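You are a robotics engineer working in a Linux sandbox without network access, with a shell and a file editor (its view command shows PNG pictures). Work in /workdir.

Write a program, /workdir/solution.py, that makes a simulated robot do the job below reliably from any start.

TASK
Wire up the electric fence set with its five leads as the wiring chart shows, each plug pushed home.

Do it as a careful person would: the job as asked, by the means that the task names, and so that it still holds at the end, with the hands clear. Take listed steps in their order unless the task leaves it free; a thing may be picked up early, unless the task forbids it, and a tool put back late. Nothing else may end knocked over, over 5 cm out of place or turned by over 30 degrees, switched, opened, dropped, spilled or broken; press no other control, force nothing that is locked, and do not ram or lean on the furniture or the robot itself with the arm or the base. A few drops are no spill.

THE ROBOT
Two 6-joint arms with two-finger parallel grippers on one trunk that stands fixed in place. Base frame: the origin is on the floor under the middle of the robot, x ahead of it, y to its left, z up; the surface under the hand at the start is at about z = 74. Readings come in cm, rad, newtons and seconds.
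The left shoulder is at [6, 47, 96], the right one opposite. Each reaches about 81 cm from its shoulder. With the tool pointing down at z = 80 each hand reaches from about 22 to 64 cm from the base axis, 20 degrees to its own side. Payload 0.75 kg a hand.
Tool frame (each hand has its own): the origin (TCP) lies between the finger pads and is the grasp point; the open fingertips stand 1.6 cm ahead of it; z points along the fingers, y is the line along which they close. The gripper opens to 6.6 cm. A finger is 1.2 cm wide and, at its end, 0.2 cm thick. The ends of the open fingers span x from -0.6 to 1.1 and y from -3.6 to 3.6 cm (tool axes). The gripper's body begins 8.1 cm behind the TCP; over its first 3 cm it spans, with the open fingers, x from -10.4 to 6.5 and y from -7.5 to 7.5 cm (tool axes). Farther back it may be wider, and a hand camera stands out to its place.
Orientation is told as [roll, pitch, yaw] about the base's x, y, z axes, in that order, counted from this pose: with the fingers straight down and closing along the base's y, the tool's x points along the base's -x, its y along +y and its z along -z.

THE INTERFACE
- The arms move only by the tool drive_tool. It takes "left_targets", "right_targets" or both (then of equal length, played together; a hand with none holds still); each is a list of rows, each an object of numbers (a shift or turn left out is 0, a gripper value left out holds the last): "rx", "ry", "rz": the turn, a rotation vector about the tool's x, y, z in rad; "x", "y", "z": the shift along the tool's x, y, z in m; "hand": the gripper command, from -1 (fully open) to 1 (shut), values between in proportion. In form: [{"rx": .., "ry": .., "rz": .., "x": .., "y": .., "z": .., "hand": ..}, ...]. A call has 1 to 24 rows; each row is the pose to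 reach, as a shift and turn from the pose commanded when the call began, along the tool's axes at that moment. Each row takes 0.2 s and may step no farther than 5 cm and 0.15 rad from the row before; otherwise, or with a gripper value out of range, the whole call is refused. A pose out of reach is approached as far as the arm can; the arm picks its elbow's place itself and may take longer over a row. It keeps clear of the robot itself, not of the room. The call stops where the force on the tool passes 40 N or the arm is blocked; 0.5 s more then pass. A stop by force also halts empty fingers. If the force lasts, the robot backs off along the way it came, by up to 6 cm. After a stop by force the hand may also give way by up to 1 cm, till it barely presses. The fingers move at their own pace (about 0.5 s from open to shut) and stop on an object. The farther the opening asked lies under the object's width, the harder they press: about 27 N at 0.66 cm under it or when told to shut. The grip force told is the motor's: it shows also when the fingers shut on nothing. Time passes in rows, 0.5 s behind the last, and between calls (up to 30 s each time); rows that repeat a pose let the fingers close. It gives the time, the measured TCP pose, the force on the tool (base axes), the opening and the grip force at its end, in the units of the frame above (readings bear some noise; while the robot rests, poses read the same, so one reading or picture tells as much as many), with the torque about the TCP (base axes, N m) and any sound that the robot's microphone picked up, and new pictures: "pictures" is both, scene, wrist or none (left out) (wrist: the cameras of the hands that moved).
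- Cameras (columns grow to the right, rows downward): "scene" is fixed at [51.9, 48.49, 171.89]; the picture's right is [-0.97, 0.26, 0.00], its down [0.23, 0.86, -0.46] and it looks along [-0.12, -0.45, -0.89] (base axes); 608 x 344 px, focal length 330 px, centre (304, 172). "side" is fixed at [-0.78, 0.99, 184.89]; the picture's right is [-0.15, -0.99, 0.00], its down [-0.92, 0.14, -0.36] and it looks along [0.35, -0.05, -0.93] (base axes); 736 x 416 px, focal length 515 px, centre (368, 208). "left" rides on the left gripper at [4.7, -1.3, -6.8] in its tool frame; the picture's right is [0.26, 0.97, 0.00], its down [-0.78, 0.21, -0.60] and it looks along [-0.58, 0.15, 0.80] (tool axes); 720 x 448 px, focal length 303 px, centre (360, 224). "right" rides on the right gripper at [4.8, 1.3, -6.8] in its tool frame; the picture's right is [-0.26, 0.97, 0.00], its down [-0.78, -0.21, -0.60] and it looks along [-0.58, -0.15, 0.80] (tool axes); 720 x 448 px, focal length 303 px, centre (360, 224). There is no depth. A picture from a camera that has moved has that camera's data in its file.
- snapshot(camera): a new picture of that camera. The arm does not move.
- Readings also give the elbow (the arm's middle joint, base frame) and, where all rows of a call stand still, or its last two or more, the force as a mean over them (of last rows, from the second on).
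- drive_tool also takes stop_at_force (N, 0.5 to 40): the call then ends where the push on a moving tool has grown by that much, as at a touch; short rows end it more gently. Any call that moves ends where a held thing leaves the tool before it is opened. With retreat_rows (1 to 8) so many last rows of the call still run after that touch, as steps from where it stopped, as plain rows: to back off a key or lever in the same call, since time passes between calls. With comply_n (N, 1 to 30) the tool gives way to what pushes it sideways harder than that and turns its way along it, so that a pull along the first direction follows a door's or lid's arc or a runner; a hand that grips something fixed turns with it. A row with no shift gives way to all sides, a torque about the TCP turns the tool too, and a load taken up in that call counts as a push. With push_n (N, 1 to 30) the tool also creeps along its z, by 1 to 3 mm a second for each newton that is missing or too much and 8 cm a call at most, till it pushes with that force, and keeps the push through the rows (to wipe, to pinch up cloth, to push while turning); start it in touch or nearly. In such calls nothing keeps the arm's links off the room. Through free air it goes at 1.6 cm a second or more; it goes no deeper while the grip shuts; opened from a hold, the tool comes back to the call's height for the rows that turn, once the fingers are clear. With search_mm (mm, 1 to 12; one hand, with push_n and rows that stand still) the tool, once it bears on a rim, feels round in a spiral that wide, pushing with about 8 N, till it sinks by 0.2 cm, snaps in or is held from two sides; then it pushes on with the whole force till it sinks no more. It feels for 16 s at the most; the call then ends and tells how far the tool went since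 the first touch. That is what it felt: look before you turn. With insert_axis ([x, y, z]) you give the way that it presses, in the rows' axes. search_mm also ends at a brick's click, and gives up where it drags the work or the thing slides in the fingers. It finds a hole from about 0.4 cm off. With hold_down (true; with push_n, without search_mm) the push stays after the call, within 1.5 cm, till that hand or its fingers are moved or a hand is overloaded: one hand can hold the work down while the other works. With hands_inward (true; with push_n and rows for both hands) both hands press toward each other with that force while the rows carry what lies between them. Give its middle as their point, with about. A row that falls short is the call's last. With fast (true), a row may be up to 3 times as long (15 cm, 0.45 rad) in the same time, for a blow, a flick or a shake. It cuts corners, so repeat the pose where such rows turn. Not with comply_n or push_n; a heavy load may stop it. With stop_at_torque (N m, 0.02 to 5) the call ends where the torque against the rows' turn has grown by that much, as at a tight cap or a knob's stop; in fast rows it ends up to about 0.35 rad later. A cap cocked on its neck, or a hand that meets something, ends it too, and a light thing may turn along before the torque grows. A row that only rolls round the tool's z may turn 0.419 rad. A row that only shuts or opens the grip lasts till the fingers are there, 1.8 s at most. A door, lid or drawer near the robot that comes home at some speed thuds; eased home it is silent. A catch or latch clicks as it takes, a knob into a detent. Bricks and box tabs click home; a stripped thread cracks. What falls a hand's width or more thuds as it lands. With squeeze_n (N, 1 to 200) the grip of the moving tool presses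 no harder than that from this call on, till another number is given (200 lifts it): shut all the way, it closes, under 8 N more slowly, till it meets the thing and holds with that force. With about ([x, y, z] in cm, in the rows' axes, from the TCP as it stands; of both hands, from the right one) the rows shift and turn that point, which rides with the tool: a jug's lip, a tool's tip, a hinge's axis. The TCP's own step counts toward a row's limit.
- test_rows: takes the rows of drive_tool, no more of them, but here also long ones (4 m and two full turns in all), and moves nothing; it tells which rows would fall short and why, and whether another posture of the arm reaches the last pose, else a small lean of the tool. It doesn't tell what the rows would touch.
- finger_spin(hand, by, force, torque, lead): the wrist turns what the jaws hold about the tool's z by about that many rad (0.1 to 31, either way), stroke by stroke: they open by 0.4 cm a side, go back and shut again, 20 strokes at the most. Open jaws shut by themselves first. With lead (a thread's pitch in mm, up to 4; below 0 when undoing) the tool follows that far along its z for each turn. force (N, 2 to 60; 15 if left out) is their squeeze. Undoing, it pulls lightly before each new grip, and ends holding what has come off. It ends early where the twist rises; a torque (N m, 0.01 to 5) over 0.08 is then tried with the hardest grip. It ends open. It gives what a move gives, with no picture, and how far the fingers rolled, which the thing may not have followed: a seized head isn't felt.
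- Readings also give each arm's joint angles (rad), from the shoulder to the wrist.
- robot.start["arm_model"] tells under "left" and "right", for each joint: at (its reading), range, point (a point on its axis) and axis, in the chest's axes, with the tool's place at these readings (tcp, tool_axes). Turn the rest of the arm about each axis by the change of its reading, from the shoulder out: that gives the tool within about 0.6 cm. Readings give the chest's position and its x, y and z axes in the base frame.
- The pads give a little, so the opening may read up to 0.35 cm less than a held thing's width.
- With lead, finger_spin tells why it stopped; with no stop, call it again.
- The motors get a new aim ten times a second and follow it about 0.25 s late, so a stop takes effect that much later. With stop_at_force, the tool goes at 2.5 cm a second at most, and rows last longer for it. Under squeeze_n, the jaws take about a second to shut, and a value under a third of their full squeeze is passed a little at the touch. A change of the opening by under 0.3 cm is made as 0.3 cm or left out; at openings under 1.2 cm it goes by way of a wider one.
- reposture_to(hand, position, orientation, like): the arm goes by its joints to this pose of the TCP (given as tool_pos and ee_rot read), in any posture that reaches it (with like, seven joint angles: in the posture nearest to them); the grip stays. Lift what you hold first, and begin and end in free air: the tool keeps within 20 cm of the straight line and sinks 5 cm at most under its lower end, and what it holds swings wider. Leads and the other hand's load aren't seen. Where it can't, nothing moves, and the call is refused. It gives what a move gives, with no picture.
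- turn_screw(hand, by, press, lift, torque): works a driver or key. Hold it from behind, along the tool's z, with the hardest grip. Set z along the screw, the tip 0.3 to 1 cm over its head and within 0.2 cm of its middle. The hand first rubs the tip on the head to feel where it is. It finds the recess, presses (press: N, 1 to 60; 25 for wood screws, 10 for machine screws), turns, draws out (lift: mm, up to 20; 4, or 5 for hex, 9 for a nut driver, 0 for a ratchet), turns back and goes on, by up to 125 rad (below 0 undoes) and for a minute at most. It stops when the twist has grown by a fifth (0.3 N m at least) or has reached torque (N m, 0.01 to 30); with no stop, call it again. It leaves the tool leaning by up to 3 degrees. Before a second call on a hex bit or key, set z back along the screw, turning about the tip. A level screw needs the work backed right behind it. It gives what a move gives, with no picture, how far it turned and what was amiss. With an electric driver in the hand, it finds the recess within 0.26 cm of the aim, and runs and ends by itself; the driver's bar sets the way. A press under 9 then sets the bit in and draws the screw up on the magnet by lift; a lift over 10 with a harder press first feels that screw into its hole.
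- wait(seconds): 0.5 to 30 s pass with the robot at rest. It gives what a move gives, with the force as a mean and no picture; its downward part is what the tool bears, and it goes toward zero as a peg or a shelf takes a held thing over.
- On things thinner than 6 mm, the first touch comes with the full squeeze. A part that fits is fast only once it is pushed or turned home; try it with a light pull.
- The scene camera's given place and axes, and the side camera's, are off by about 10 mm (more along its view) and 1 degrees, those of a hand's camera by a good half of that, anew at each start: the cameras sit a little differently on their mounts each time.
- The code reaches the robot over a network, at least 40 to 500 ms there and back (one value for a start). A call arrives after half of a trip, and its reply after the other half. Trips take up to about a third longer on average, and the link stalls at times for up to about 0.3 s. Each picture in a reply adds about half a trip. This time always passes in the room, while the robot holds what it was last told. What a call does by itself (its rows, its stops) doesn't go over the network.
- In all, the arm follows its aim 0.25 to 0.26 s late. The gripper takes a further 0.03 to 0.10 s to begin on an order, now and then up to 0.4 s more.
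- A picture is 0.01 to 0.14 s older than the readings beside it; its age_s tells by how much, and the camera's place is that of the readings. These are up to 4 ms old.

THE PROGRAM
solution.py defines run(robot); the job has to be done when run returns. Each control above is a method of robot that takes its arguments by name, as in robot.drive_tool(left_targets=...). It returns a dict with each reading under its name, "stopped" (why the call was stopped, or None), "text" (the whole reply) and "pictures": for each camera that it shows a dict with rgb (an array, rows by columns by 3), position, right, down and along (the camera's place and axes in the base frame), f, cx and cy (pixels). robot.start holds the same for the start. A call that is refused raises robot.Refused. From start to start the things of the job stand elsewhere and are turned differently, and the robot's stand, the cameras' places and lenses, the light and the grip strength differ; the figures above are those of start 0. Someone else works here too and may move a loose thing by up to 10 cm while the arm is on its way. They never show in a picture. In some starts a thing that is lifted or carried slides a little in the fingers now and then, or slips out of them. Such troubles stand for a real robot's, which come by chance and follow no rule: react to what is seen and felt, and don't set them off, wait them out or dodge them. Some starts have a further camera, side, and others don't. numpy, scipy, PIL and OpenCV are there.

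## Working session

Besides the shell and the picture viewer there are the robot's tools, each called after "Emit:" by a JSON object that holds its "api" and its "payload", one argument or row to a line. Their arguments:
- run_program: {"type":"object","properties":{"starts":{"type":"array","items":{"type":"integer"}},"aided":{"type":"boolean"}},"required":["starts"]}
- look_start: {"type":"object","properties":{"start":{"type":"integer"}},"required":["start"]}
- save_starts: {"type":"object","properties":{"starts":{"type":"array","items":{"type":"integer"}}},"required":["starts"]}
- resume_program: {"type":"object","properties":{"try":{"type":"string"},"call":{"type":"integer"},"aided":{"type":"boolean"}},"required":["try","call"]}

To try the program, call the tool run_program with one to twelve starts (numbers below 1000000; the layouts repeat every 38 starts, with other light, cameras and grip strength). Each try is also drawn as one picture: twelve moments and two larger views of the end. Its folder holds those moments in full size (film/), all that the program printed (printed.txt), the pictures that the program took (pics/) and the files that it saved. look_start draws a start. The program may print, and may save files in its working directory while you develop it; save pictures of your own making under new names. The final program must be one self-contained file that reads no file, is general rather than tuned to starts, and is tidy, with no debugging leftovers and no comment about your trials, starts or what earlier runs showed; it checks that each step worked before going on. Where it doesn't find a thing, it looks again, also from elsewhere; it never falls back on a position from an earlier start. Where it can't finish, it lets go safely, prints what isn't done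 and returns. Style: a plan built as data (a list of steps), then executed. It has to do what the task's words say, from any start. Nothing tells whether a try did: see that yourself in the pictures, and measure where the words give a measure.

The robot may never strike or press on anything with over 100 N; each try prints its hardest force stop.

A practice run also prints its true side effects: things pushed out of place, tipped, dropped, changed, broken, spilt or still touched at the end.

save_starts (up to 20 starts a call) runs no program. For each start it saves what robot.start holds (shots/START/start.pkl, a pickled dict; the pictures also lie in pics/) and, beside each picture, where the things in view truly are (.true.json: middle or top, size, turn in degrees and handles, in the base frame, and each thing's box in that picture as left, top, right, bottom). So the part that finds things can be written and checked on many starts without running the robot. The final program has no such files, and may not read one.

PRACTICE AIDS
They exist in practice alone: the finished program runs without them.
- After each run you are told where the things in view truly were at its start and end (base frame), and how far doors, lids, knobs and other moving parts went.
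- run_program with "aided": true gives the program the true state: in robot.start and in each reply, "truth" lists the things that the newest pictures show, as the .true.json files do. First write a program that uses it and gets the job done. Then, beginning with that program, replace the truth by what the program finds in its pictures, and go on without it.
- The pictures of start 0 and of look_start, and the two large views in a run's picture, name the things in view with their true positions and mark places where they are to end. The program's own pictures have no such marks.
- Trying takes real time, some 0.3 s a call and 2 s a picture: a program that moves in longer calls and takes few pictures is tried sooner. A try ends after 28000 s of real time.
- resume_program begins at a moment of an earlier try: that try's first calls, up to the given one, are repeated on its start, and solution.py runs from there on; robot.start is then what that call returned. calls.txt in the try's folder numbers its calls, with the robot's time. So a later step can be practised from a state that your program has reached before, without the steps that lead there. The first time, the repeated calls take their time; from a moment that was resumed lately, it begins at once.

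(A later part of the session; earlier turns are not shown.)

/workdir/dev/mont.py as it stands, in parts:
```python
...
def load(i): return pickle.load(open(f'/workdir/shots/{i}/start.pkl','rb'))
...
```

View /workdir/dev/m_side_0.png

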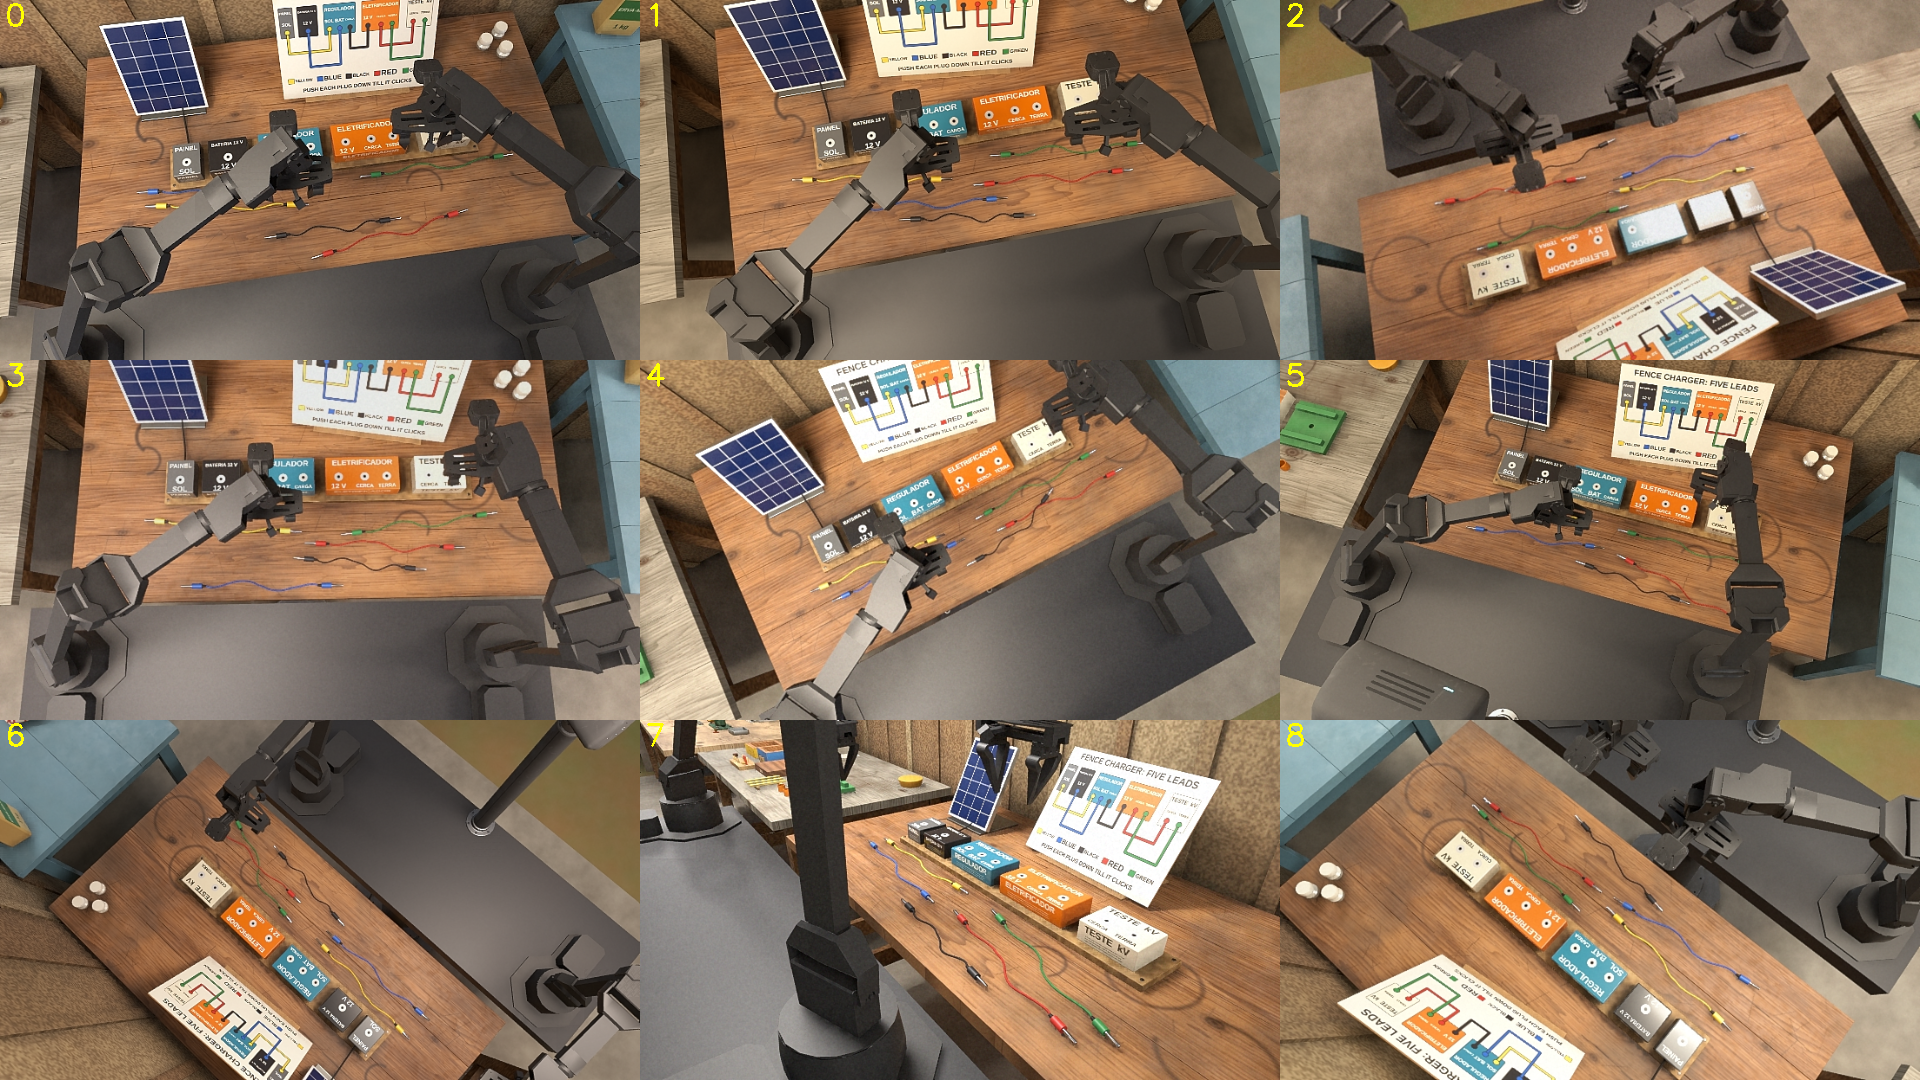

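View /workdir/dev/m_side_1.png

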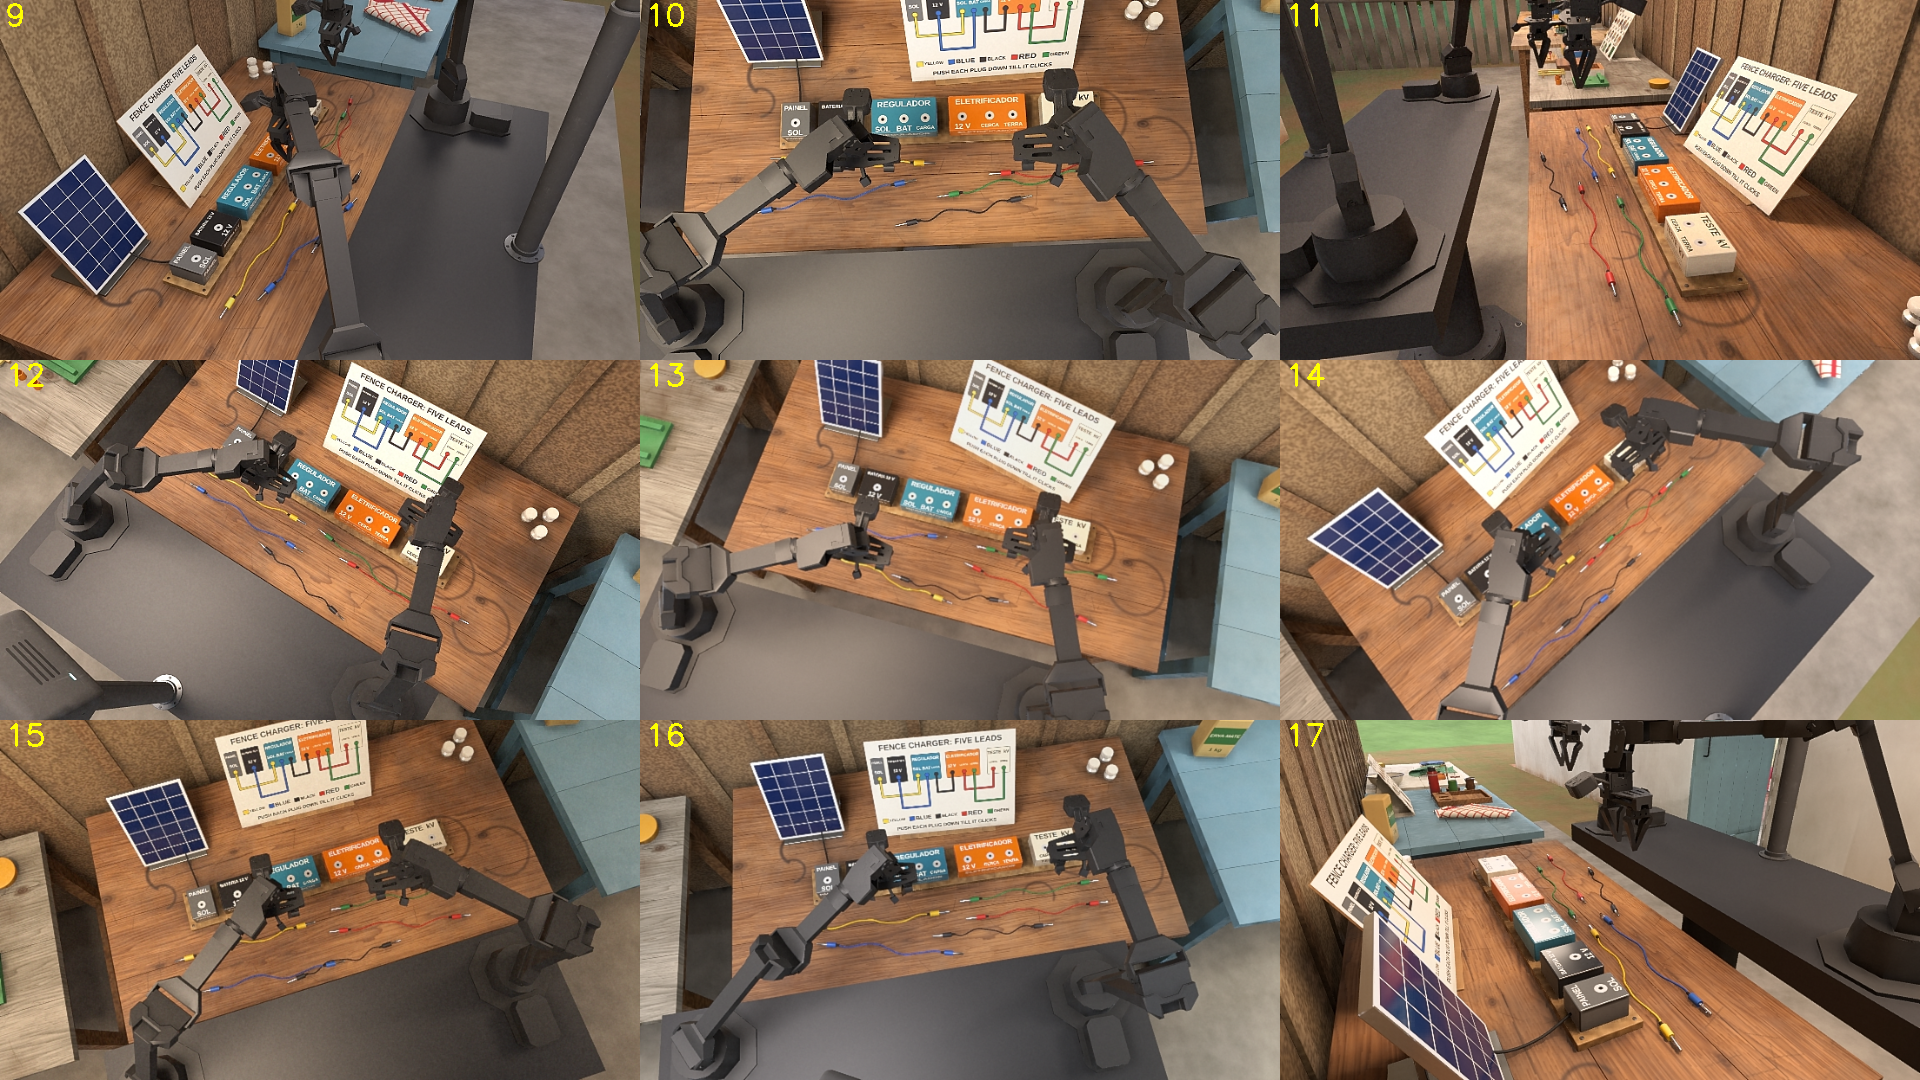

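View /workdir/dev/m_side_2.png

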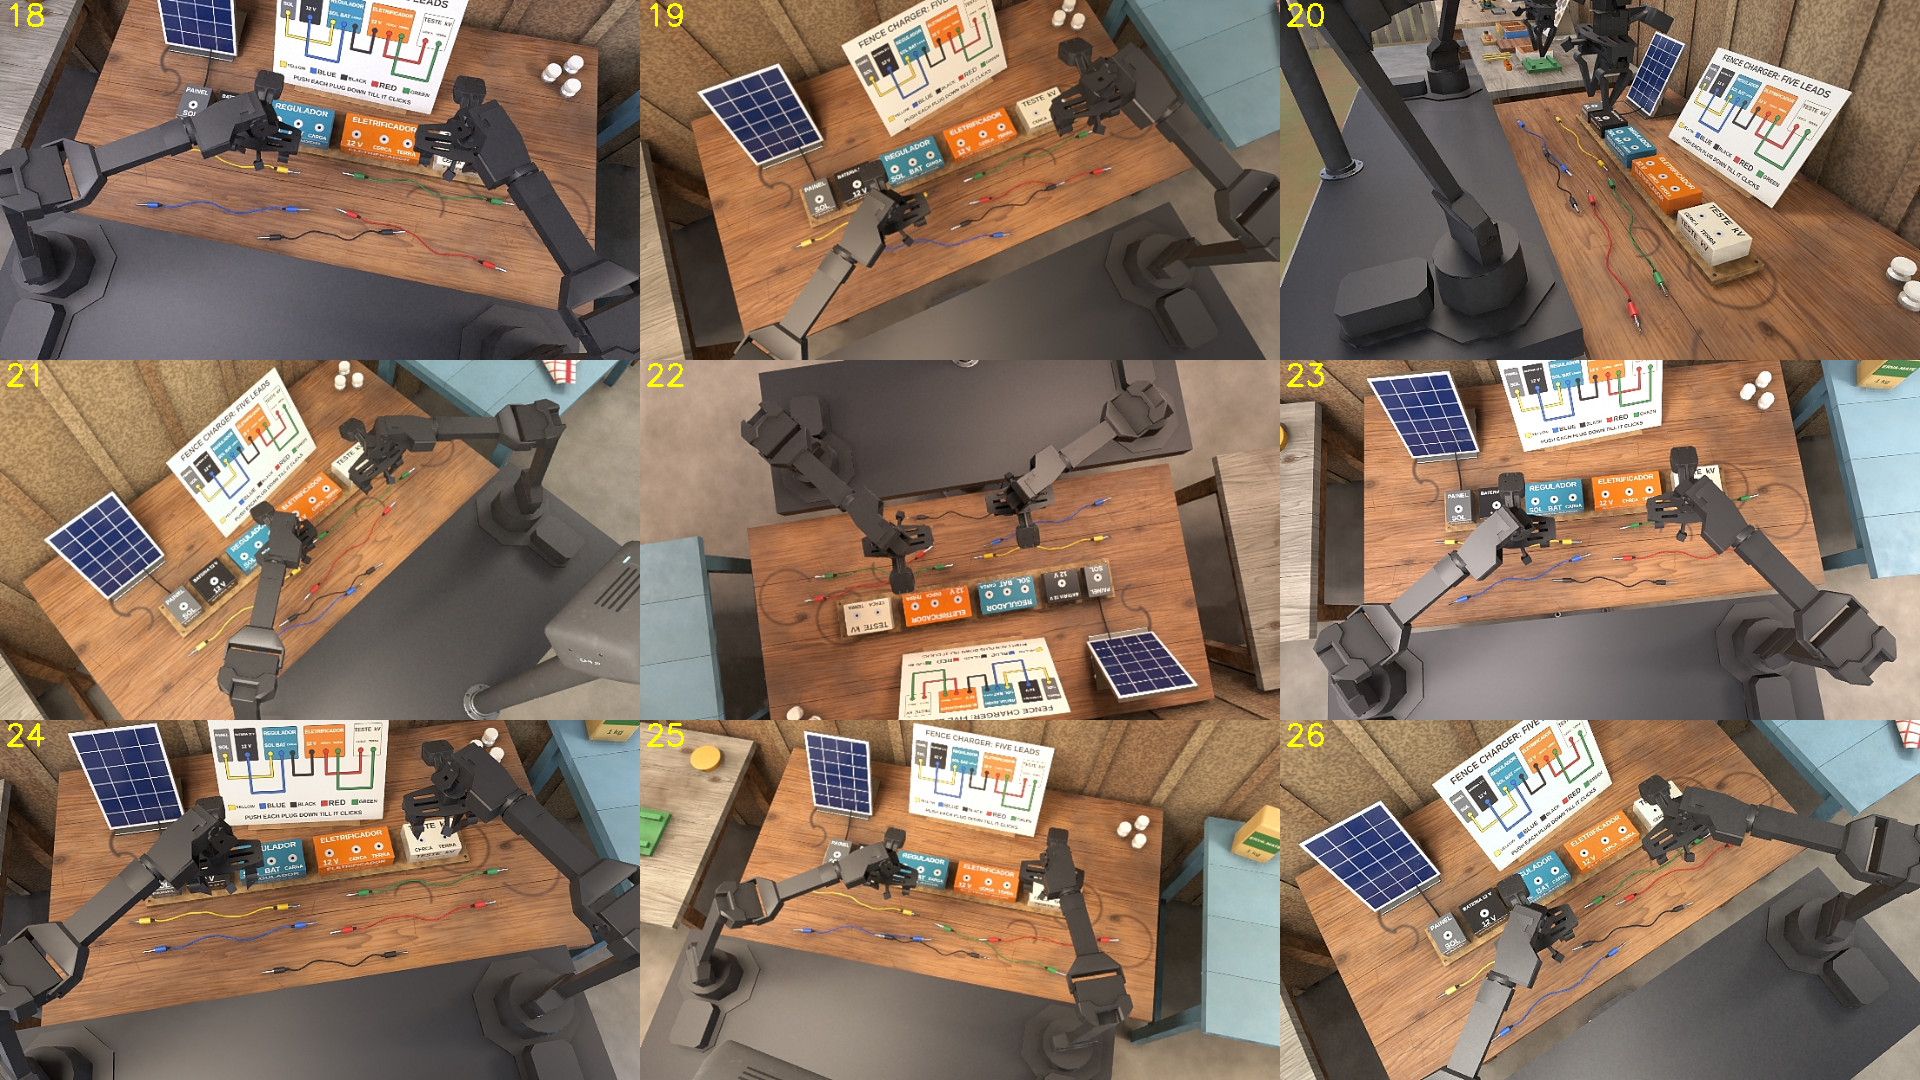

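```bash
cd /workdir; cat > dev/truth.py <<'E'
import json,glob,numpy as np
def truth(i):
    T={}
    for f in glob.glob(f'/workdir/shots/{i}/pics/*.true.json'):
        for t in json.load(open(f))['things']:
            T[(t['name'],tuple(t['centre']))]=t
    return list(T.values())
if __name__=='__main__':
    names=set()
    for i in range(38):
        T=truth(i)
        names|={t['name'] for t in T}
        s=f'{i:2d} '
        for c in ['yellow','blue','black','red','green']:
            P=sorted([t for t in T if t['name']==c+' jack plug'],key=lambda t:-t['centre'][1])
            s+=c[0:3]+' '+' '.join('(%4.0f,%4.0f)'%(t['centre'][0],t['centre'][1]) for t in P)+' %4.0f '%((P[0]['yaw'])%360-180)
        ch=[t for t in T if t['name']=='wiring chart'][0]
        print(s,ch['centre'],ch['yaw'],P[0]['centre'][2])
    print(names)
E
python3 dev/truth.py
```

```text
 0 yel (  41,  36) (  37,   2)   -8 blu (  46,  39) (  42,   3)   -6 bla (  29,   7) (  29, -21)    0 red (  23,  -4) (  29, -39)    9 gre (  42, -19) (  43, -55)    1  [75.1, -20.2, 87.4] -91.0 74.7Traceback (most recent call last):
  File "/workdir/dev/truth.py", line 17, in <module>
    ch=[t for t in T if t['name']=='wiring chart'][0]
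       ~~~~~~~~~~~~~~~~~~~~~~~~~~~~~~~~~~~~~~~~~~~^^^
IndexError: list index out of range
```

```bash
cd /workdir; sed -i "s/ch=\[t for t in T if t\['name'\]=='wiring chart'\]\[0\]/ch=([t for t in T if t['name']=='wiring chart']+[{'centre':0,'yaw':0}])[0]/" dev/truth.py; python3 dev/truth.py
```

```text
 0 yel (  41,  36) (  37,   2)   -8 blu (  46,  39) (  42,   3)   -6 bla (  29,   7) (  29, -21)    0 red (  23,  -4) (  29, -39)    9 gre (  42, -19) (  43, -55)    1  [75.1, -20.2, 87.4] -91.0 74.7
 1 yel (  43,  42) (  37,   7)  -10 blu (  33,  29) (  29,  -6)   -6 bla (  28,  16) (  24, -12)   -8 red (  34,  -4) (  31, -40)   -5 gre (  40, -10) (  37, -45)   -6  0 0 74.7
 2 yel (  42,  32) (  38,  -3)   -6 blu (  32,  34) (  34,  -1)    4 bla (  23,  -3) (  28, -30)   11 red (  31, -14) (  27, -50)   -6 gre (  42,  -6) (  42, -41)    0  0 0 74.7
 3 yel (  40,  35) (  37,  -0)   -6 blu (  23,  25) (  22, -11)   -1 bla (  30,  -4) (  26, -32)   -6 red (  34,  -7) (  32, -43)   -3 gre (  36, -17) (  41, -52)    7  [71.8, -23.0, 87.4] -99.0 74.7
 4 yel (  42,  36) (  39,   0)   -4 blu (  36,  31) (  35,  -4)   -2 bla (  28,  -8) (  35, -35)    2 red (  33, -20) (  33, -55)    0 gre (  39, -16) (  41, -51)    3  [73.6, -12.8, 87.4] -99.0 74.7
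 5 yel (  36,  31) (  41,  -4)    8 blu (  30,  28) (  33,  -8)    6 bla (  27,  -7) (  24, -35)   -6 red (  32, -18) (  24, -52)  -14 gre (  41, -16) (  41, -52)    0  [73.3, -25.0, 87.4] -84.0 74.7
 6 yel (  43,  25) (  40, -10)   -5 blu (  35,  26) (  36,  -9)    1 bla (  30, -13) (  27, -41)   -6 red (  35, -28) (  35, -63)   -2 gre (  41, -26) (  29, -58)   -8  0 0 74.7
 7 yel (  52,  28) (  51,  -7)   -1 blu (  47,  29) (  43,  -6)   -6 bla (  37,  -7) (  34, -35)   -6 red (  44, -17) (  37, -52)  -10 gre (  50, -22) (  42, -56)  -14  0 0 74.7
 8 yel (  45,  38) (  42,   2)   -5 blu (  33,  37) (  38,   2)    7 bla (  32,   7) (  28, -21)   -9 red (  39,  -8) (  40, -43)    1 gre (  46,  -9) (  43, -44)   -5  0 0 74.7
 9 yel (  39,  34) (  38,  -2)   -2 blu (  33,  26) (  23,  -8)  -15 bla (  27,   9) (  25, -20)   -4 red (  33, -22) (  40, -57)   11 gre (  39, -13) (  39, -48)    0  [72.4, -10.8, 87.4] -86.0 74.7
10 yel (  42,  32) (  40,  -3)   -4 blu (  29,  37) (  35,   2)    9 bla (  25,   1) (  30, -27)   10 red (  36, -23) (  38, -58)    2 gre (  32, -10) (  37, -44)    8  0 0 74.7
11 yel (  49,  28) (  51,  -7)    3 blu (  45,  27) (  47,  -9)    2 bla (  33,   7) (  37, -21)    8 red (  42, -14) (  44, -49)    2 gre (  50, -22) (  52, -57)    3  0 0 74.7
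12 yel (  38,  35) (  40,  -1)    3 blu (  32,  31) (  32,  -5)    0 bla (  27,   2) (  22, -26)  -10 red (  37, -22) (  40, -57)    5 gre (  41, -11) (  36, -46)   -7  [72.9, -15.0, 87.4] -89.0 74.7
13 yel (  33,  20) (  29, -15)   -7 blu (  39,  27) (  46,  -8)   12 bla (  32,  -2) (  32, -30)   -5 red (  40, -21) (  33, -56)  -12 gre (  47, -24) (  47, -59)    0  0 0 74.7
14 yel (  38,  31) (  38,  -4)    0 blu (  24,  32) (  23,  -4)   -1 bla (  25,  11) (  25, -17)    0 red (  34,  -6) (  36, -42)    3 gre (  35, -16) (  35, -51)   -1  0 0 74.7
15 yel (  38,  36) (  37,   1)   -1 blu (  27,  32) (  24,  -4)   -5 bla (  22,   7) (  24, -21)    7 red (  32,  -8) (  26, -43)  -10 gre (  39, -11) (  35, -46)   -6  0 0 74.7
16 yel (  38,  23) (  37, -12)   -1 blu (  32,  20) (  24, -15)  -14 bla (  30, -13) (  28, -41)   -4 red (  34, -24) (  32, -59)   -2 gre (  39, -23) (  39, -58)    0  [71.0, -19.9, 87.4] -93.0 74.7
17 yel (  42,  37) (  39,   2)   -6 blu (  33,  33) (  33,  -2)    0 bla (  29,  -6) (  23, -33)  -13 red (  34, -16) (  30, -51)   -6 gre (  40,  -8) (  37, -43)   -5  0 0 74.7
18 yel (  40,  42) (  40,   7)    0 blu (  24,  38) (  30,   3)    9 bla (  22,   7) (  29, -21)   14 red (  32, -10) (  26, -45)  -10 gre (  42, -10) (  42, -45)    0  [69.9, -5.2, 87.4] -93.0 74.7
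19 yel (  47,  31) (  47,  -4)    0 blu (  38,  15) (  28, -19)  -16 bla (  35, -10) (  34, -38)    0 red (  39, -17) (  34, -52)   -9 gre (  46, -19) (  45, -54)   -1  0 0 74.7
20 yel (  38,  29) (  42,  -7)    5 blu (  26,  30) (  31,  -5)    9 bla (  29,   7) (  29, -21)    0 red (  33, -20) (  29, -55)   -8 gre (  40, -15) (  36, -50)   -7  0 0 74.7
21 yel (  40,  42) (  38,   6)   -3 blu (  28,  34) (  23,  -1)   -9 bla (  29,  19) (  23,  -9)  -11 red (  31,   8) (  34, -27)    5 gre (  41,  -5) (  39, -40)   -5  [70.4, -4.5, 87.4] -83.0 74.7
22 yel (  39,  32) (  39,  -3)    0 blu (  28,  34) (  35,  -0)   12 bla (  27,   7) (  24, -21)   -7 red (  35, -21) (  44, -55)   29 gre (  40, -16) (  37, -51)    2  0 0 74.7
23 yel (  42,  33) (  39,  -2)   -6 blu (  25,  30) (  34,  -4)   14 bla (  28,   1) (  24, -27)   -7 red (  32, -17) (  31, -52)   -2 gre (  41, -20) (  46, -55)    8  0 0 74.7
24 yel (  42,  34) (  40,  -1)   -3 blu (  34,  31) (  34,  -5)    1 bla (  24,   4) (  24, -25)   -1 red (  31, -14) (  33, -49)    2 gre (  40, -19) (  41, -55)    1  [70.5, -9.6, 87.4] -96.0 74.7
25 yel (  39,  37) (  37,   2)   -3 blu (  26,  32) (  30,  -3)    7 bla (  29,   7) (  28, -21)   -1 red (  34, -24) (  41, -58)   11 gre (  35,  -9) (  28, -44)  -12  0 0 74.7
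26 yel (  44,  35) (  43,   0)   -2 blu (  28,  29) (  29,  -6)    3 bla (  35,   0) (  29, -28)  -12 red (  39, -16) (  37, -52)   -4 gre (  44,  -9) (  42, -44)   -2  0 0 74.7
27 yel (  42,  32) (  40,  -4)   -3 blu (  24,  31) (  32,  -4)   14 bla (  23,   1) (  28, -27)   10 red (  31, -12) (  27, -48)   -7 gre (  34, -16) (  36, -51)    2  [72.9, -9.5, 87.4] -96.0 74.7
28 yel (  40,  38) (  38,   3)   -3 blu (  36,  43) (  33,   8)   -5 bla (  29,  16) (  29, -12)    2 red (  31,  -4) (  25, -38)   -7 gre (  38, -11) (  36, -46)   -3  [74.6, -5.6, 87.4] -77.0 74.7
29 yel (  48,  37) (  45,   2)   -5 blu (  29,  35) (  40,   1)   17 bla (  32,   3) (  33, -25)    2 red (  34, -14) (  38, -49)    7 gre (  47, -20) (  47, -55)    0  [74.4, -1.2, 87.4] -85.0 74.7
30 yel (  39,  36) (  40,   0)    2 blu (  30,  32) (  30,  -3)    1 bla (  28,  11) (  29, -18)    2 red (  35, -14) (  35, -49)    0 gre (  40, -11) (  39, -46)   -3  [73.5, -3.7, 87.4] -83.0 74.7
31 yel (  42,  38) (  46,   3)   13 blu (  47,  40) (  38,   7)   -4 bla (  32,  10) (  29, -18)   -7 red (  36,  -8) (  31, -43)   -8 gre (  45,  -7) (  44, -43)   -2  [73.6, -18.0, 87.4] -87.0 74.7
32 yel (  45,  35) (  44,  -1)   -2 blu (  29,  30) (  40,  -3)   18 bla (  32,   1) (  30, -28)   -5 red (  39, -20) (  37, -55)   -3 gre (  46, -18) (  44, -54)   -2  0 0 74.7
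33 yel (  47,  34) (  44,  -1)   -4 blu (  27,  23) (  27, -12)    0 bla (  33,  14) (  31, -14)   -4 red (  39, -10) (  34, -45)  -16 gre (  35,  -9) (  43, -44)    8  0 0 74.7
34 yel (  40,  36) (  39,   0)   -3 blu (  33,  33) (  33,  -2)    0 bla (  22,  -1) (  22, -30)   -1 red (  34, -11) (  32, -46)   -4 gre (  42, -10) (  41, -45)   -2  [74.2, -20.5, 87.4] -89.0 74.7
35 yel (  39,  43) (  37,   8)   -4 blu (  23,  38) (  22,   3)   -2 bla (  28,   9) (  27, -19)   -2 red (  32,  -2) (  26, -36)  -11 gre (  42,   1) (  39, -34)   -4  [68.4, 9.7, 87.4] -91.0 74.7
36 yel (  36,  31) (  38,  -4)    3 blu (  26,  21) (  29, -14)    5 bla (  23,  -1) (  24, -29)    2 red (  34, -20) (  34, -55)    0 gre (  39, -17) (  38, -52)   -2  [74.8, -8.7, 87.4] -76.0 74.7
37 yel (  41,  31) (  40,  -5)   -1 blu (  29,  32) (  32,  -3)    6 bla (  23,  11) (  27, -17)    8 red (  42, -23) (  42, -58)    0 gre (  35, -12) (  42, -47)   11  0 0 74.7
{'yellow jack plug', 'blue lead', 'red lead', 'red jack plug', 'black jack plug', 'black lead', 'yellow lead', 'green jack plug', 'blue jack plug', 'wiring chart', 'green lead'}
```

View /workdir/shots/24/pics/000_side.png

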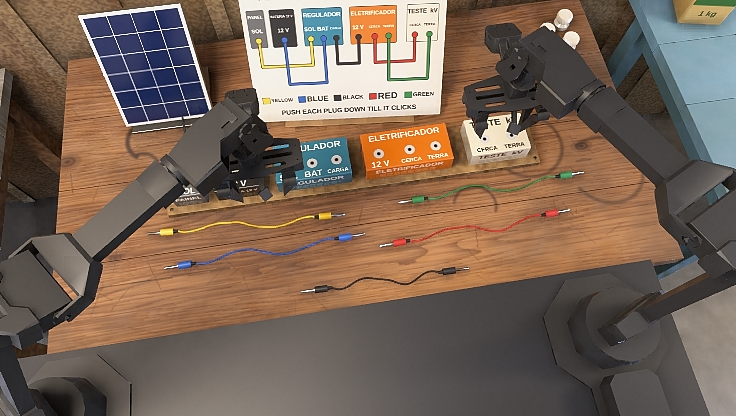

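```bash
cd /workdir; cat > dev/base.py <<'E'
import time, pickle, os
import numpy as np, cv2
from scipy.spatial.transform import Rotation as Rot
R0=np.diag([-1.,1,-1])
def pose(r,h):
    return np.array(r[h+'_tool_pos'],float), Rot.from_euler('xyz',r[h+'_ee_rot']).as_matrix()@R0
def rpy(R): return Rot.from_matrix(R@R0).as_euler('xyz').tolist()
def RR(ax,deg): return Rot.from_euler(ax,deg,degrees=True).as_matrix()
class Bot:
    def __init__(s,robot):
        s.robot=robot; s.r=robot.start; s.log=[]; s.t0=time.time()
        s.cmd={h:pose(s.r,h) for h in('left','right')}
    def rec(s,r,tag=''):
        s.log.append((tag,r)); 
        if 't' in r: s.r={**s.r,**r}
        return r
    def move(s,h,p,R=None,hand=None,pics='none',step=4.0,rstep=0.12,hold=0,**kw):
        p0,Ra=s.cmd[h]; p=np.array(p,float); R=Ra if R is None else R
        rv=Rot.from_matrix(Ra.T@R).as_rotvec(); d=Ra.T@(p-p0)
        n=max(1,int(np.ceil(max(np.linalg.norm(d)/step,np.linalg.norm(rv)/rstep))))
        if n+hold>24:
            s.move(h,(p+p0)/2,Ra@Rot.from_rotvec(rv/2).as_matrix(),hand,step=step,rstep=rstep,**kw)
            return s.move(h,p,R,hand,pics,step,rstep,hold,**kw)
        rows=[]
        for k in list(range(1,n+1))+[n]*hold:
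            a=k/n; row=dict(zip(['x','y','z','rx','ry','rz'],map(float,np.r_[d*a/100,rv*a])))
            if hand is not None: row['hand']=hand
            rows.append(row)
        t=time.time()
        r=s.robot.drive_tool(**{h+'_targets':rows},pictures=pics,**kw)
        s.rec(r,h); s.cmd[h]=(p,R)
        pm,Rm=pose(r,h)
        print(f"[{len(s.log)}] t={r['t']:.1f} real={time.time()-t:.1f} {h} n={n} cmd={np.round(p,2)} err={np.round(pm-p,2)} rot={np.round(np.degrees(Rot.from_matrix(Rm@R.T).as_rotvec()),1)} F={r[h+'_wrist_force']} w={r[h+'_gripper_width']} stop={r['stopped']}")
        if r['stopped']: print(r['text']); 
        return r
    def snap(s,c):
        t=time.time(); r=s.robot.snapshot(camera=c); s.log.append(('snap',r)); print('snap',c,round(time.time()-t,1)); return r
    def save(s,name='log.pkl'):
        pickle.dump(s.log,open(name,'wb'))
E
cat > dev/e1.py <<'E'
def run(robot):
    print(os.getcwd(), os.path.exists('/workdir/dev/base.py'), [a for a in dir(robot) if a[0]!='_'])
    b=Bot(robot)
    r=b.move('left',[30,20,103],R0,pics='wrist'); print(r['text']); print(r.keys())
    # camera straight down: pitch so that the view axis is vertical
    Rv=RR('y',35)@R0
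    b.move('left',[45,20,100],Rv,pics='wrist')
    b.move('left',[48,22,92],Rv,pics='wrist')
    b.move('left',[48,5,92],Rv,pics='wrist')
    b.move('left',[38,6,80],R0,pics='wrist')
    r=b.move('left',[38,6,80],R0,hand=1,hold=3,pics='wrist')
    b.move('left',[30,25,100],R0,hand=-1)
    b.move('right',[48,-15,92],Rv,pics='wrist')
    b.move('right',[48,-35,92],Rv,pics='wrist')
    b.move('right',[40,-25,102],Rv,pics='wrist')
    r=b.snap('side'); print(r.keys(), r['text'])
    b.save()
E
cat dev/base.py dev/e1.py > solution.py
```

```text
(no output)
```

Emit:
{"api": "run_program", "payload": {
  "starts": [0],
  "aided": true
}}

```text
start 0: the program ran to its end; ended at 18 s after 11 calls; force stops 0; side effects: none; picture: runs/004_start0/film.png
truly, at the start (base frame, cm): yellow lead middle [39.0, 19.0, 74.3]; yellow jack plug middle [41.3, 36.5, 74.7], turned 172.0 degrees; yellow jack plug middle [36.7, 1.5, 74.7], turned 172.0 degrees; blue lead middle [43.2, 21.0, 74.3]; blue jack plug middle [45.6, 38.7, 74.7], turned 174.0 degrees; blue jack plug middle [42.0, 3.4, 74.7], turned 174.0 degrees; black lead middle [29.2, -7.1, 74.3]; black jack plug middle [29.1, 7.1, 74.7], turned -180.0 degrees; black jack plug middle [29.3, -21.3, 74.7], turned -180.0 degrees; red lead middle [25.7, -21.3, 74.3]; red jack plug middle [22.8, -3.8, 74.7], turned -171.0 degrees; red jack plug middle [28.6, -38.7, 74.7], turned -171.0 degrees; green lead middle [42.4, -37.1, 74.3]; green jack plug middle [42.1, -19.4, 74.7], turned -179.0 degrees; green jack plug middle [42.7, -54.8, 74.7], turned -179.0 degrees; wiring chart middle [75.1, -20.2, 87.4], turned -91.0 degrees
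truly, at the end (base frame, cm): yellow lead middle [39.0, 19.0, 74.3]; yellow jack plug middle [41.3, 36.5, 74.7], turned 172.0 degrees; yellow jack plug middle [36.7, 1.5, 74.7], turned 172.0 degrees; blue lead middle [43.2, 21.0, 74.3]; blue jack plug middle [45.6, 38.7, 74.7], turned 174.0 degrees; blue jack plug middle [42.0, 3.4, 74.7], turned 174.0 degrees; black lead middle [29.2, -7.1, 74.3]; black jack plug middle [29.1, 7.1, 74.7], turned -180.0 degrees; black jack plug middle [29.3, -21.3, 74.7], turned -180.0 degrees; red lead middle [25.7, -21.3, 74.3]; red jack plug middle [22.8, -3.8, 74.7], turned -171.0 degrees; red jack plug middle [28.6, -38.7, 74.7], turned -171.0 degrees; green lead middle [42.4, -37.1, 74.3]; green jack plug middle [42.1, -19.4, 74.7], turned -179.0 degrees; green jack plug middle [42.7, -54.8, 74.7], turned -179.0 degrees; wiring chart middle [75.1, -20.2, 87.4], turned -91.0 degrees
] F=[4.4, -5.2, 2.5] w=6.59 stop=None
t: 1.6
left_tool_pos: [30.16, 19.77, 102.61]
left_ee_rot: [0.009, 0.011, -0.004]
left_wrist_force: [4.4, -5.2, 2.5]
left_ft_torque: [0.13, 0.07, 0.02]
left_gripper_width: 6.59
left_finger_force: 0.1
left_joint angles: [0.843, 0.03, 0.0, 1.649, 0.003, 1.477, 0.84]
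left_elbow: [10.61, 41.92, 125.8]
right_tool_pos: [36.96, -25.66, 102.82]
right_ee_rot: [-0.004, 0.011, 0.002]
right_wrist_force: [-0.6, -0.6, -1.1]
right_ft_torque: [0.03, -0.05, -0.01]
right_gripper_width: 6.59
right_finger_force: 0.0
right_joint angles: [0.602, 0.066, 0.0, 1.597, 0.002, 1.491, 0.6]
right_elbow: [12.51, -42.5, 125.5]
left joints allow a turn about the tool's z of: [3.84, -2.094]
chest position: [-0.02, 0.01, 96.0]
chest axes: [[1.0, 0.0, 0.0], [0.0, 1.0, 0.0], [0.0, 0.0, 1.0]]
dict_keys(['stopped', 'text', 't', 'left_tool_pos', 'left_ee_rot', 'left_wrist_force', 'left_ft_torque', 'left_gripper_width', 'left_finger_force', 'left_joint angles', 'left_elbow', 'right_tool_pos', 'right_ee_rot', 'right_wrist_force', 'right_ft_torque', 'right_gripper_width', 'right_finger_force', 'right_joint angles', 'right_elbow', "left joints allow a turn about the tool's z of", 'chest position', 'chest axes', 'truth', 'pictures'])
[2] t=3.5 real=3.7 left n=6 cmd=[ 45.  20. 100.] err=[-1.28 -0.04  0.49] rot=[-0.9 -3.5 -0. ] F=[-12.1, 7.0, -4.7] w=6.59 stop=None
[3] t=4.8 real=3.0 left n=3 cmd=[48. 22. 92.] err=[-0.99 -0.18  1.06] rot=[-1.  -3.4 -0. ] F=[1.2, 0.2, 1.2] w=6.59 stop=None
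[4] t=5.9 real=2.6 left n=5 cmd=[48.  5. 92.] err=[-0.22 12.81 -0.02] rot=[-2.2 -5.2  1.5] F=[-14.5, 6.4, -6.3] w=6.59 stop=None
[5] t=7.9 real=3.9 left n=6 cmd=[38.  6. 80.] err=[-0.49 13.3  -0.98] rot=[-0.1 -1.4  0.3] F=[5.1, -4.2, -2.2] w=6.59 stop=None
[6] t=9.8 real=3.3 left n=1 cmd=[38.  6. 80.] err=[-0.56 13.4  -1.03] rot=[-0.1 -2.   0.2] F=[3.9, -3.4, -3.4] w=0.0 stop=None
[7] t=12.0 real=3.0 left n=8 cmd=[ 30.  25. 100.] err=[-1.38 13.18 -1.05] rot=[-1.  -2.7  0.1] F=[3.8, -2.6, 0.3] w=6.59 stop=None
[8] t=14.0 real=4.9 right n=6 cmd=[ 48. -15.  92.] err=[-1.77 -1.58  2.  ] rot=[ 0.3 -6.1  0.2] F=[-8.5, -4.7, -1.3] w=6.59 stop=None
[9] t=15.8 real=3.5 right n=5 cmd=[ 48. -35.  92.] err=[-1.68 -1.45  0.49] rot=[ 0.1 -4.   0. ] F=[10.0, 2.0, -1.7] w=6.59 stop=None
[10] t=17.4 real=3.3 right n=5 cmd=[ 40. -25. 102.] err=[-2.27 -1.88 -0.26] rot=[-0.4 -4.5  0. ] F=[4.0, 1.2, -1.4] w=6.59 stop=None
snap side 1.6
dict_keys(['stopped', 'text', 'taken', 'truth', 'pictures']) taken
```

```bash
cd /workdir; ls -R runs/004_start0 | head -70; head -c 2500 runs/004_start0/printed.txt; cat runs/004_start0/calls.txt; python3 -c "
import pickle
L=pickle.load(open('runs/004_start0/log.pkl','rb'))
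print(L[3][1]['text'])
print(L[7][1]['text'])
"
```

```text
runs/004_start0:
calls.txt
film
film.png
log.pkl
pics
printed.txt
solution.py

runs/004_start0/film:
00_0s.png
01_0s.png
02_6s.png
03_6s.png
04_6s.png
05_12s.png
06_12s.png
07_17s.png
08_17s.png
09_17s.png
10_18s.png
11_18s.png

runs/004_start0/pics:
000_left.json
000_left.png
000_right.json
000_right.png
000_scene.json
000_scene.png
000_side.json
000_side.png
001_left.json
001_left.png
002_left.json
002_left.png
003_left.json
003_left.png
004_left.json
004_left.png
006_left.json
006_left.png
007_left.json
007_left.png
010_right.json
010_right.png
011_right.json
011_right.png
012_right.json
012_right.png
014_side.json
014_side.png
/workdir/runs/004_start0 True ['Refused', 'start']
[1] t=1.6 real=3.5 left n=5 cmd=[ 30.  20. 103.] err=[ 0.16 -0.23 -0.39] rot=[ 0.5  0.6 -0.2] F=[4.4, -5.2, 2.5] w=6.59 stop=None
t: 1.6
left_tool_pos: [30.16, 19.77, 102.61]
left_ee_rot: [0.009, 0.011, -0.004]
left_wrist_force: [4.4, -5.2, 2.5]
left_ft_torque: [0.13, 0.07, 0.02]
left_gripper_width: 6.59
left_finger_force: 0.1
left_joint angles: [0.843, 0.03, 0.0, 1.649, 0.003, 1.477, 0.84]
left_elbow: [10.61, 41.92, 125.8]
right_tool_pos: [36.96, -25.66, 102.82]
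right_ee_rot: [-0.004, 0.011, 0.002]
right_wrist_force: [-0.6, -0.6, -1.1]
right_ft_torque: [0.03, -0.05, -0.01]
right_gripper_width: 6.59
right_finger_force: 0.0
right_joint angles: [0.602, 0.066, 0.0, 1.597, 0.002, 1.491, 0.6]
right_elbow: [12.51, -42.5, 125.5]
left joints allow a turn about the tool's z of: [3.84, -2.094]
chest position: [-0.02, 0.01, 96.0]
chest axes: [[1.0, 0.0, 0.0], [0.0, 1.0, 0.0], [0.0, 0.0, 1.0]]
dict_keys(['stopped', 'text', 't', 'left_tool_pos', 'left_ee_rot', 'left_wrist_force', 'left_ft_torque', 'left_gripper_width', 'left_finger_force', 'left_joint angles', 'left_elbow', 'right_tool_pos', 'right_ee_rot', 'right_wrist_force', 'right_ft_torque', 'right_gripper_width', 'right_finger_force', 'right_joint angles', 'right_elbow', "left joints allow a turn about the tool's z of", 'chest position', 'chest axes', 'truth', 'pictures'])
[2] t=3.5 real=3.7 left n=6 cmd=[ 45.  20. 100.] err=[-1.28 -0.04  0.49] rot=[-0.9 -3.5 -0. ] F=[-12.1, 7.0, -4.7] w=6.59 stop=None
[3] t=4.8 real=3.0 left n=3 cmd=[48. 22. 92.] err=[-0.99 -0.18  1.06] rot=[-1.  -3.4 -0. ] F=[1.2, 0.2, 1.2] w=6.59 stop=None
[4] t=5.9 real=2.6 left n=5 cmd=[48.  5. 92.] err=[-0.22 12.81 -0.02] rot=[-2.2 -5.2  1.5] F=[-14.5, 6.4, -6.3] w=6.59 stop=None
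[5] t=7.9 real=3.9 left n=6 cmd=[38.  6. 80.] err=[-0.49 13.3  -0.98] rot=[-0.1 -1.4  0.3] F=[5.1, -4.2, -2.2] w=6.59 stop=None
[6] t=9.8 real=3.3 left n=1 cmd=[38.  6. 80.] err=[-0.56 13.4  -1.03] rot=[-0.1 -2.   0.2] F=[3.9, -3.4, -3.4] w=0.0 stop=None
[7] t=12.0 real=3.0 left n=8 cmd=[ 30.  25. 100.] err=[-1.38 13.18 -1.05] rot=[-1.  -2.7  0.1] F=[3.8, -2.6, 0.3] w=6.59 stop=None
[8] t=14.0 real=4.9 right n=6 cmd=[ 48. -15.  92.] err=[-1.77 -1.58  2.  ] rot=[ 0.3 -6.1  0.2] F=[-8.5, -4.7, -1.3] w=6.59 stop=None
[9] t=15.8 real=3.5 right n=5 cmd=[ 48. -35.  92.] err=[-1.68 -1.45  0.49] rot=[ 0.1 -4.   0. ] F=[10.0, 2.0, -1.7] w=6.59 stop=None
[10] t=17.4 real=3.3 right n=5 cmd=[ 40. -25. 102.] err=[-2.27 -1.88 -01 1.6 s drive_tool
2 3.5 s drive_tool
3 4.8 s drive_tool
4 5.9 s drive_tool
5 7.9 s drive_tool
6 9.8 s drive_tool
7 12.0 s drive_tool
8 14.0 s drive_tool
9 15.8 s drive_tool
10 17.4 s drive_tool
11 17.6 s snapshot
t: 5.9
left_tool_pos: [47.78, 17.81, 91.98]
left_ee_rot: [-0.045, 0.52, 0.002]
left_wrist_force: [-14.5, 6.4, -6.3]
left_ft_torque: [-1.22, -2.06, 0.83]
left_gripper_width: 6.59
left_finger_force: 0.0
left_joint angles: [0.501, 1.084, 0.0, 0.335, 0.339, 2.142, 0.635]
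left_elbow: [31.71, 32.91, 104.78]
left hand out of reach, approached as far as the arm can: row 2 (row 2: joint 5 at its end (1 is at the shoulder); short by 3.1 cm and 0.0 rad)
right_tool_pos: [36.98, -25.68, 102.84]
right_ee_rot: [-0.004, 0.011, 0.0]
right_wrist_force: [-0.7, -0.2, -0.5]
right_ft_torque: [0.01, -0.06, -0.02]
right_gripper_width: 6.59
right_finger_force: 0.1
right_joint angles: [0.6, 0.066, 0.0, 1.595, 0.003, 1.491, 0.6]
right_elbow: [12.51, -42.5, 125.5]
left joints allow a turn about the tool's z of: [3.665, -2.443]
chest position: [-0.02, 0.01, 96.0]
chest axes: [[1.0, 0.0, 0.0], [0.0, 1.0, 0.0], [0.0, 0.0, 1.0]]
t: 14.0
left_tool_pos: [28.56, 38.27, 98.95]
left_ee_rot: [-0.017, -0.043, 0.004]
left_wrist_force: [4.5, -1.5, -1.6]
left_ft_torque: [-0.01, -0.15, 0.0]
left_gripper_width: 6.59
left_finger_force: 0.0
left_joint angles: [0.368, -0.391, 0.0, 2.199, 0.0, 1.286, 0.37]
left_elbow: [0.49, 49.11, 125.99]
right_tool_pos: [46.23, -16.58, 94.0]
right_ee_rot: [0.005, 0.504, 0.007]
right_wrist_force: [-8.5, -4.7, -1.3]
right_ft_torque: [0.03, -0.12, -0.05]
right_gripper_width: 6.59
right_finger_force: 0.1
right_joint angles: [0.546, 1.042, 0.0, 0.344, 0.312, 2.173, 0.663]
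right_elbow: [30.68, -31.99, 106.01]
right hand out of reach, approached as far as the arm can: row 6 (row 6: joint 5 at its end (1 is at the shoulder); short by 3.0 cm and 0.105 rad)
right joints allow a turn about the tool's z of: [2.269, -3.665]
chest position: [-0.02, 0.01, 96.0]
chest axes: [[1.0, 0.0, 0.0], [0.0, 1.0, 0.0], [0.0, 0.0, 1.0]]
```

View /workdir/runs/004_start0/film.png

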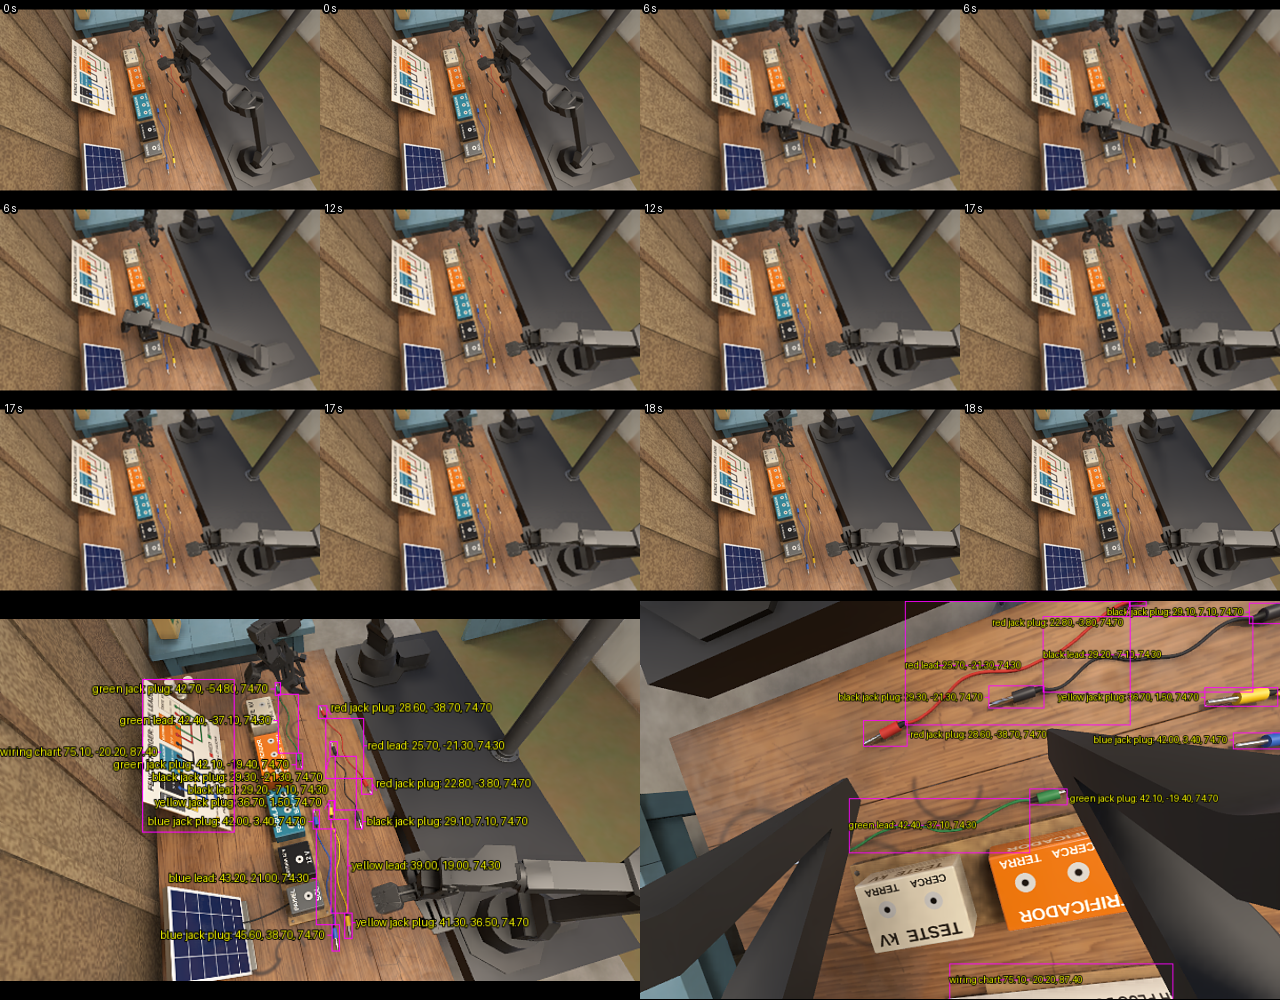

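```bash
cd /workdir; cat > dev/tile.py <<'E'
import sys,cv2,numpy as np
def tile(ims,cols=2,out='/workdir/dev/t.png',scale=1.0,labels=None):
    ims=[cv2.imread(i) if isinstance(i,str) else i[...,::-1].copy() for i in ims]
    H=max(i.shape[0] for i in ims);W=max(i.shape[1] for i in ims)
    ims=[cv2.copyMakeBorder(i,0,H-i.shape[0],0,W-i.shape[1],0) for i in ims]
    if scale!=1: ims=[cv2.resize(i,None,fx=scale,fy=scale,interpolation=cv2.INTER_AREA if scale<1 else cv2.INTER_CUBIC) for i in ims]
    if labels:
        for i,l in zip(ims,labels): cv2.putText(i,str(l),(3,14),0,0.5,(0,255,255),1)
    while len(ims)%cols: ims.append(np.zeros_like(ims[0]))
    cv2.imwrite(out,np.vstack([np.hstack(ims[k:k+cols]) for k in range(0,len(ims),cols)]))
if __name__=='__main__':
    fs=sys.argv[3:]
    tile(fs,int(sys.argv[1]),scale=float(sys.argv[2]),labels=[f.split('/')[-1][:-4] for f in fs])
E
cd runs/004_start0/pics; python3 /workdir/dev/tile.py 2 1 002_left.png 003_left.png 006_left.png 007_left.png 010_right.png 011_right.png
```

```text
(no output)
```

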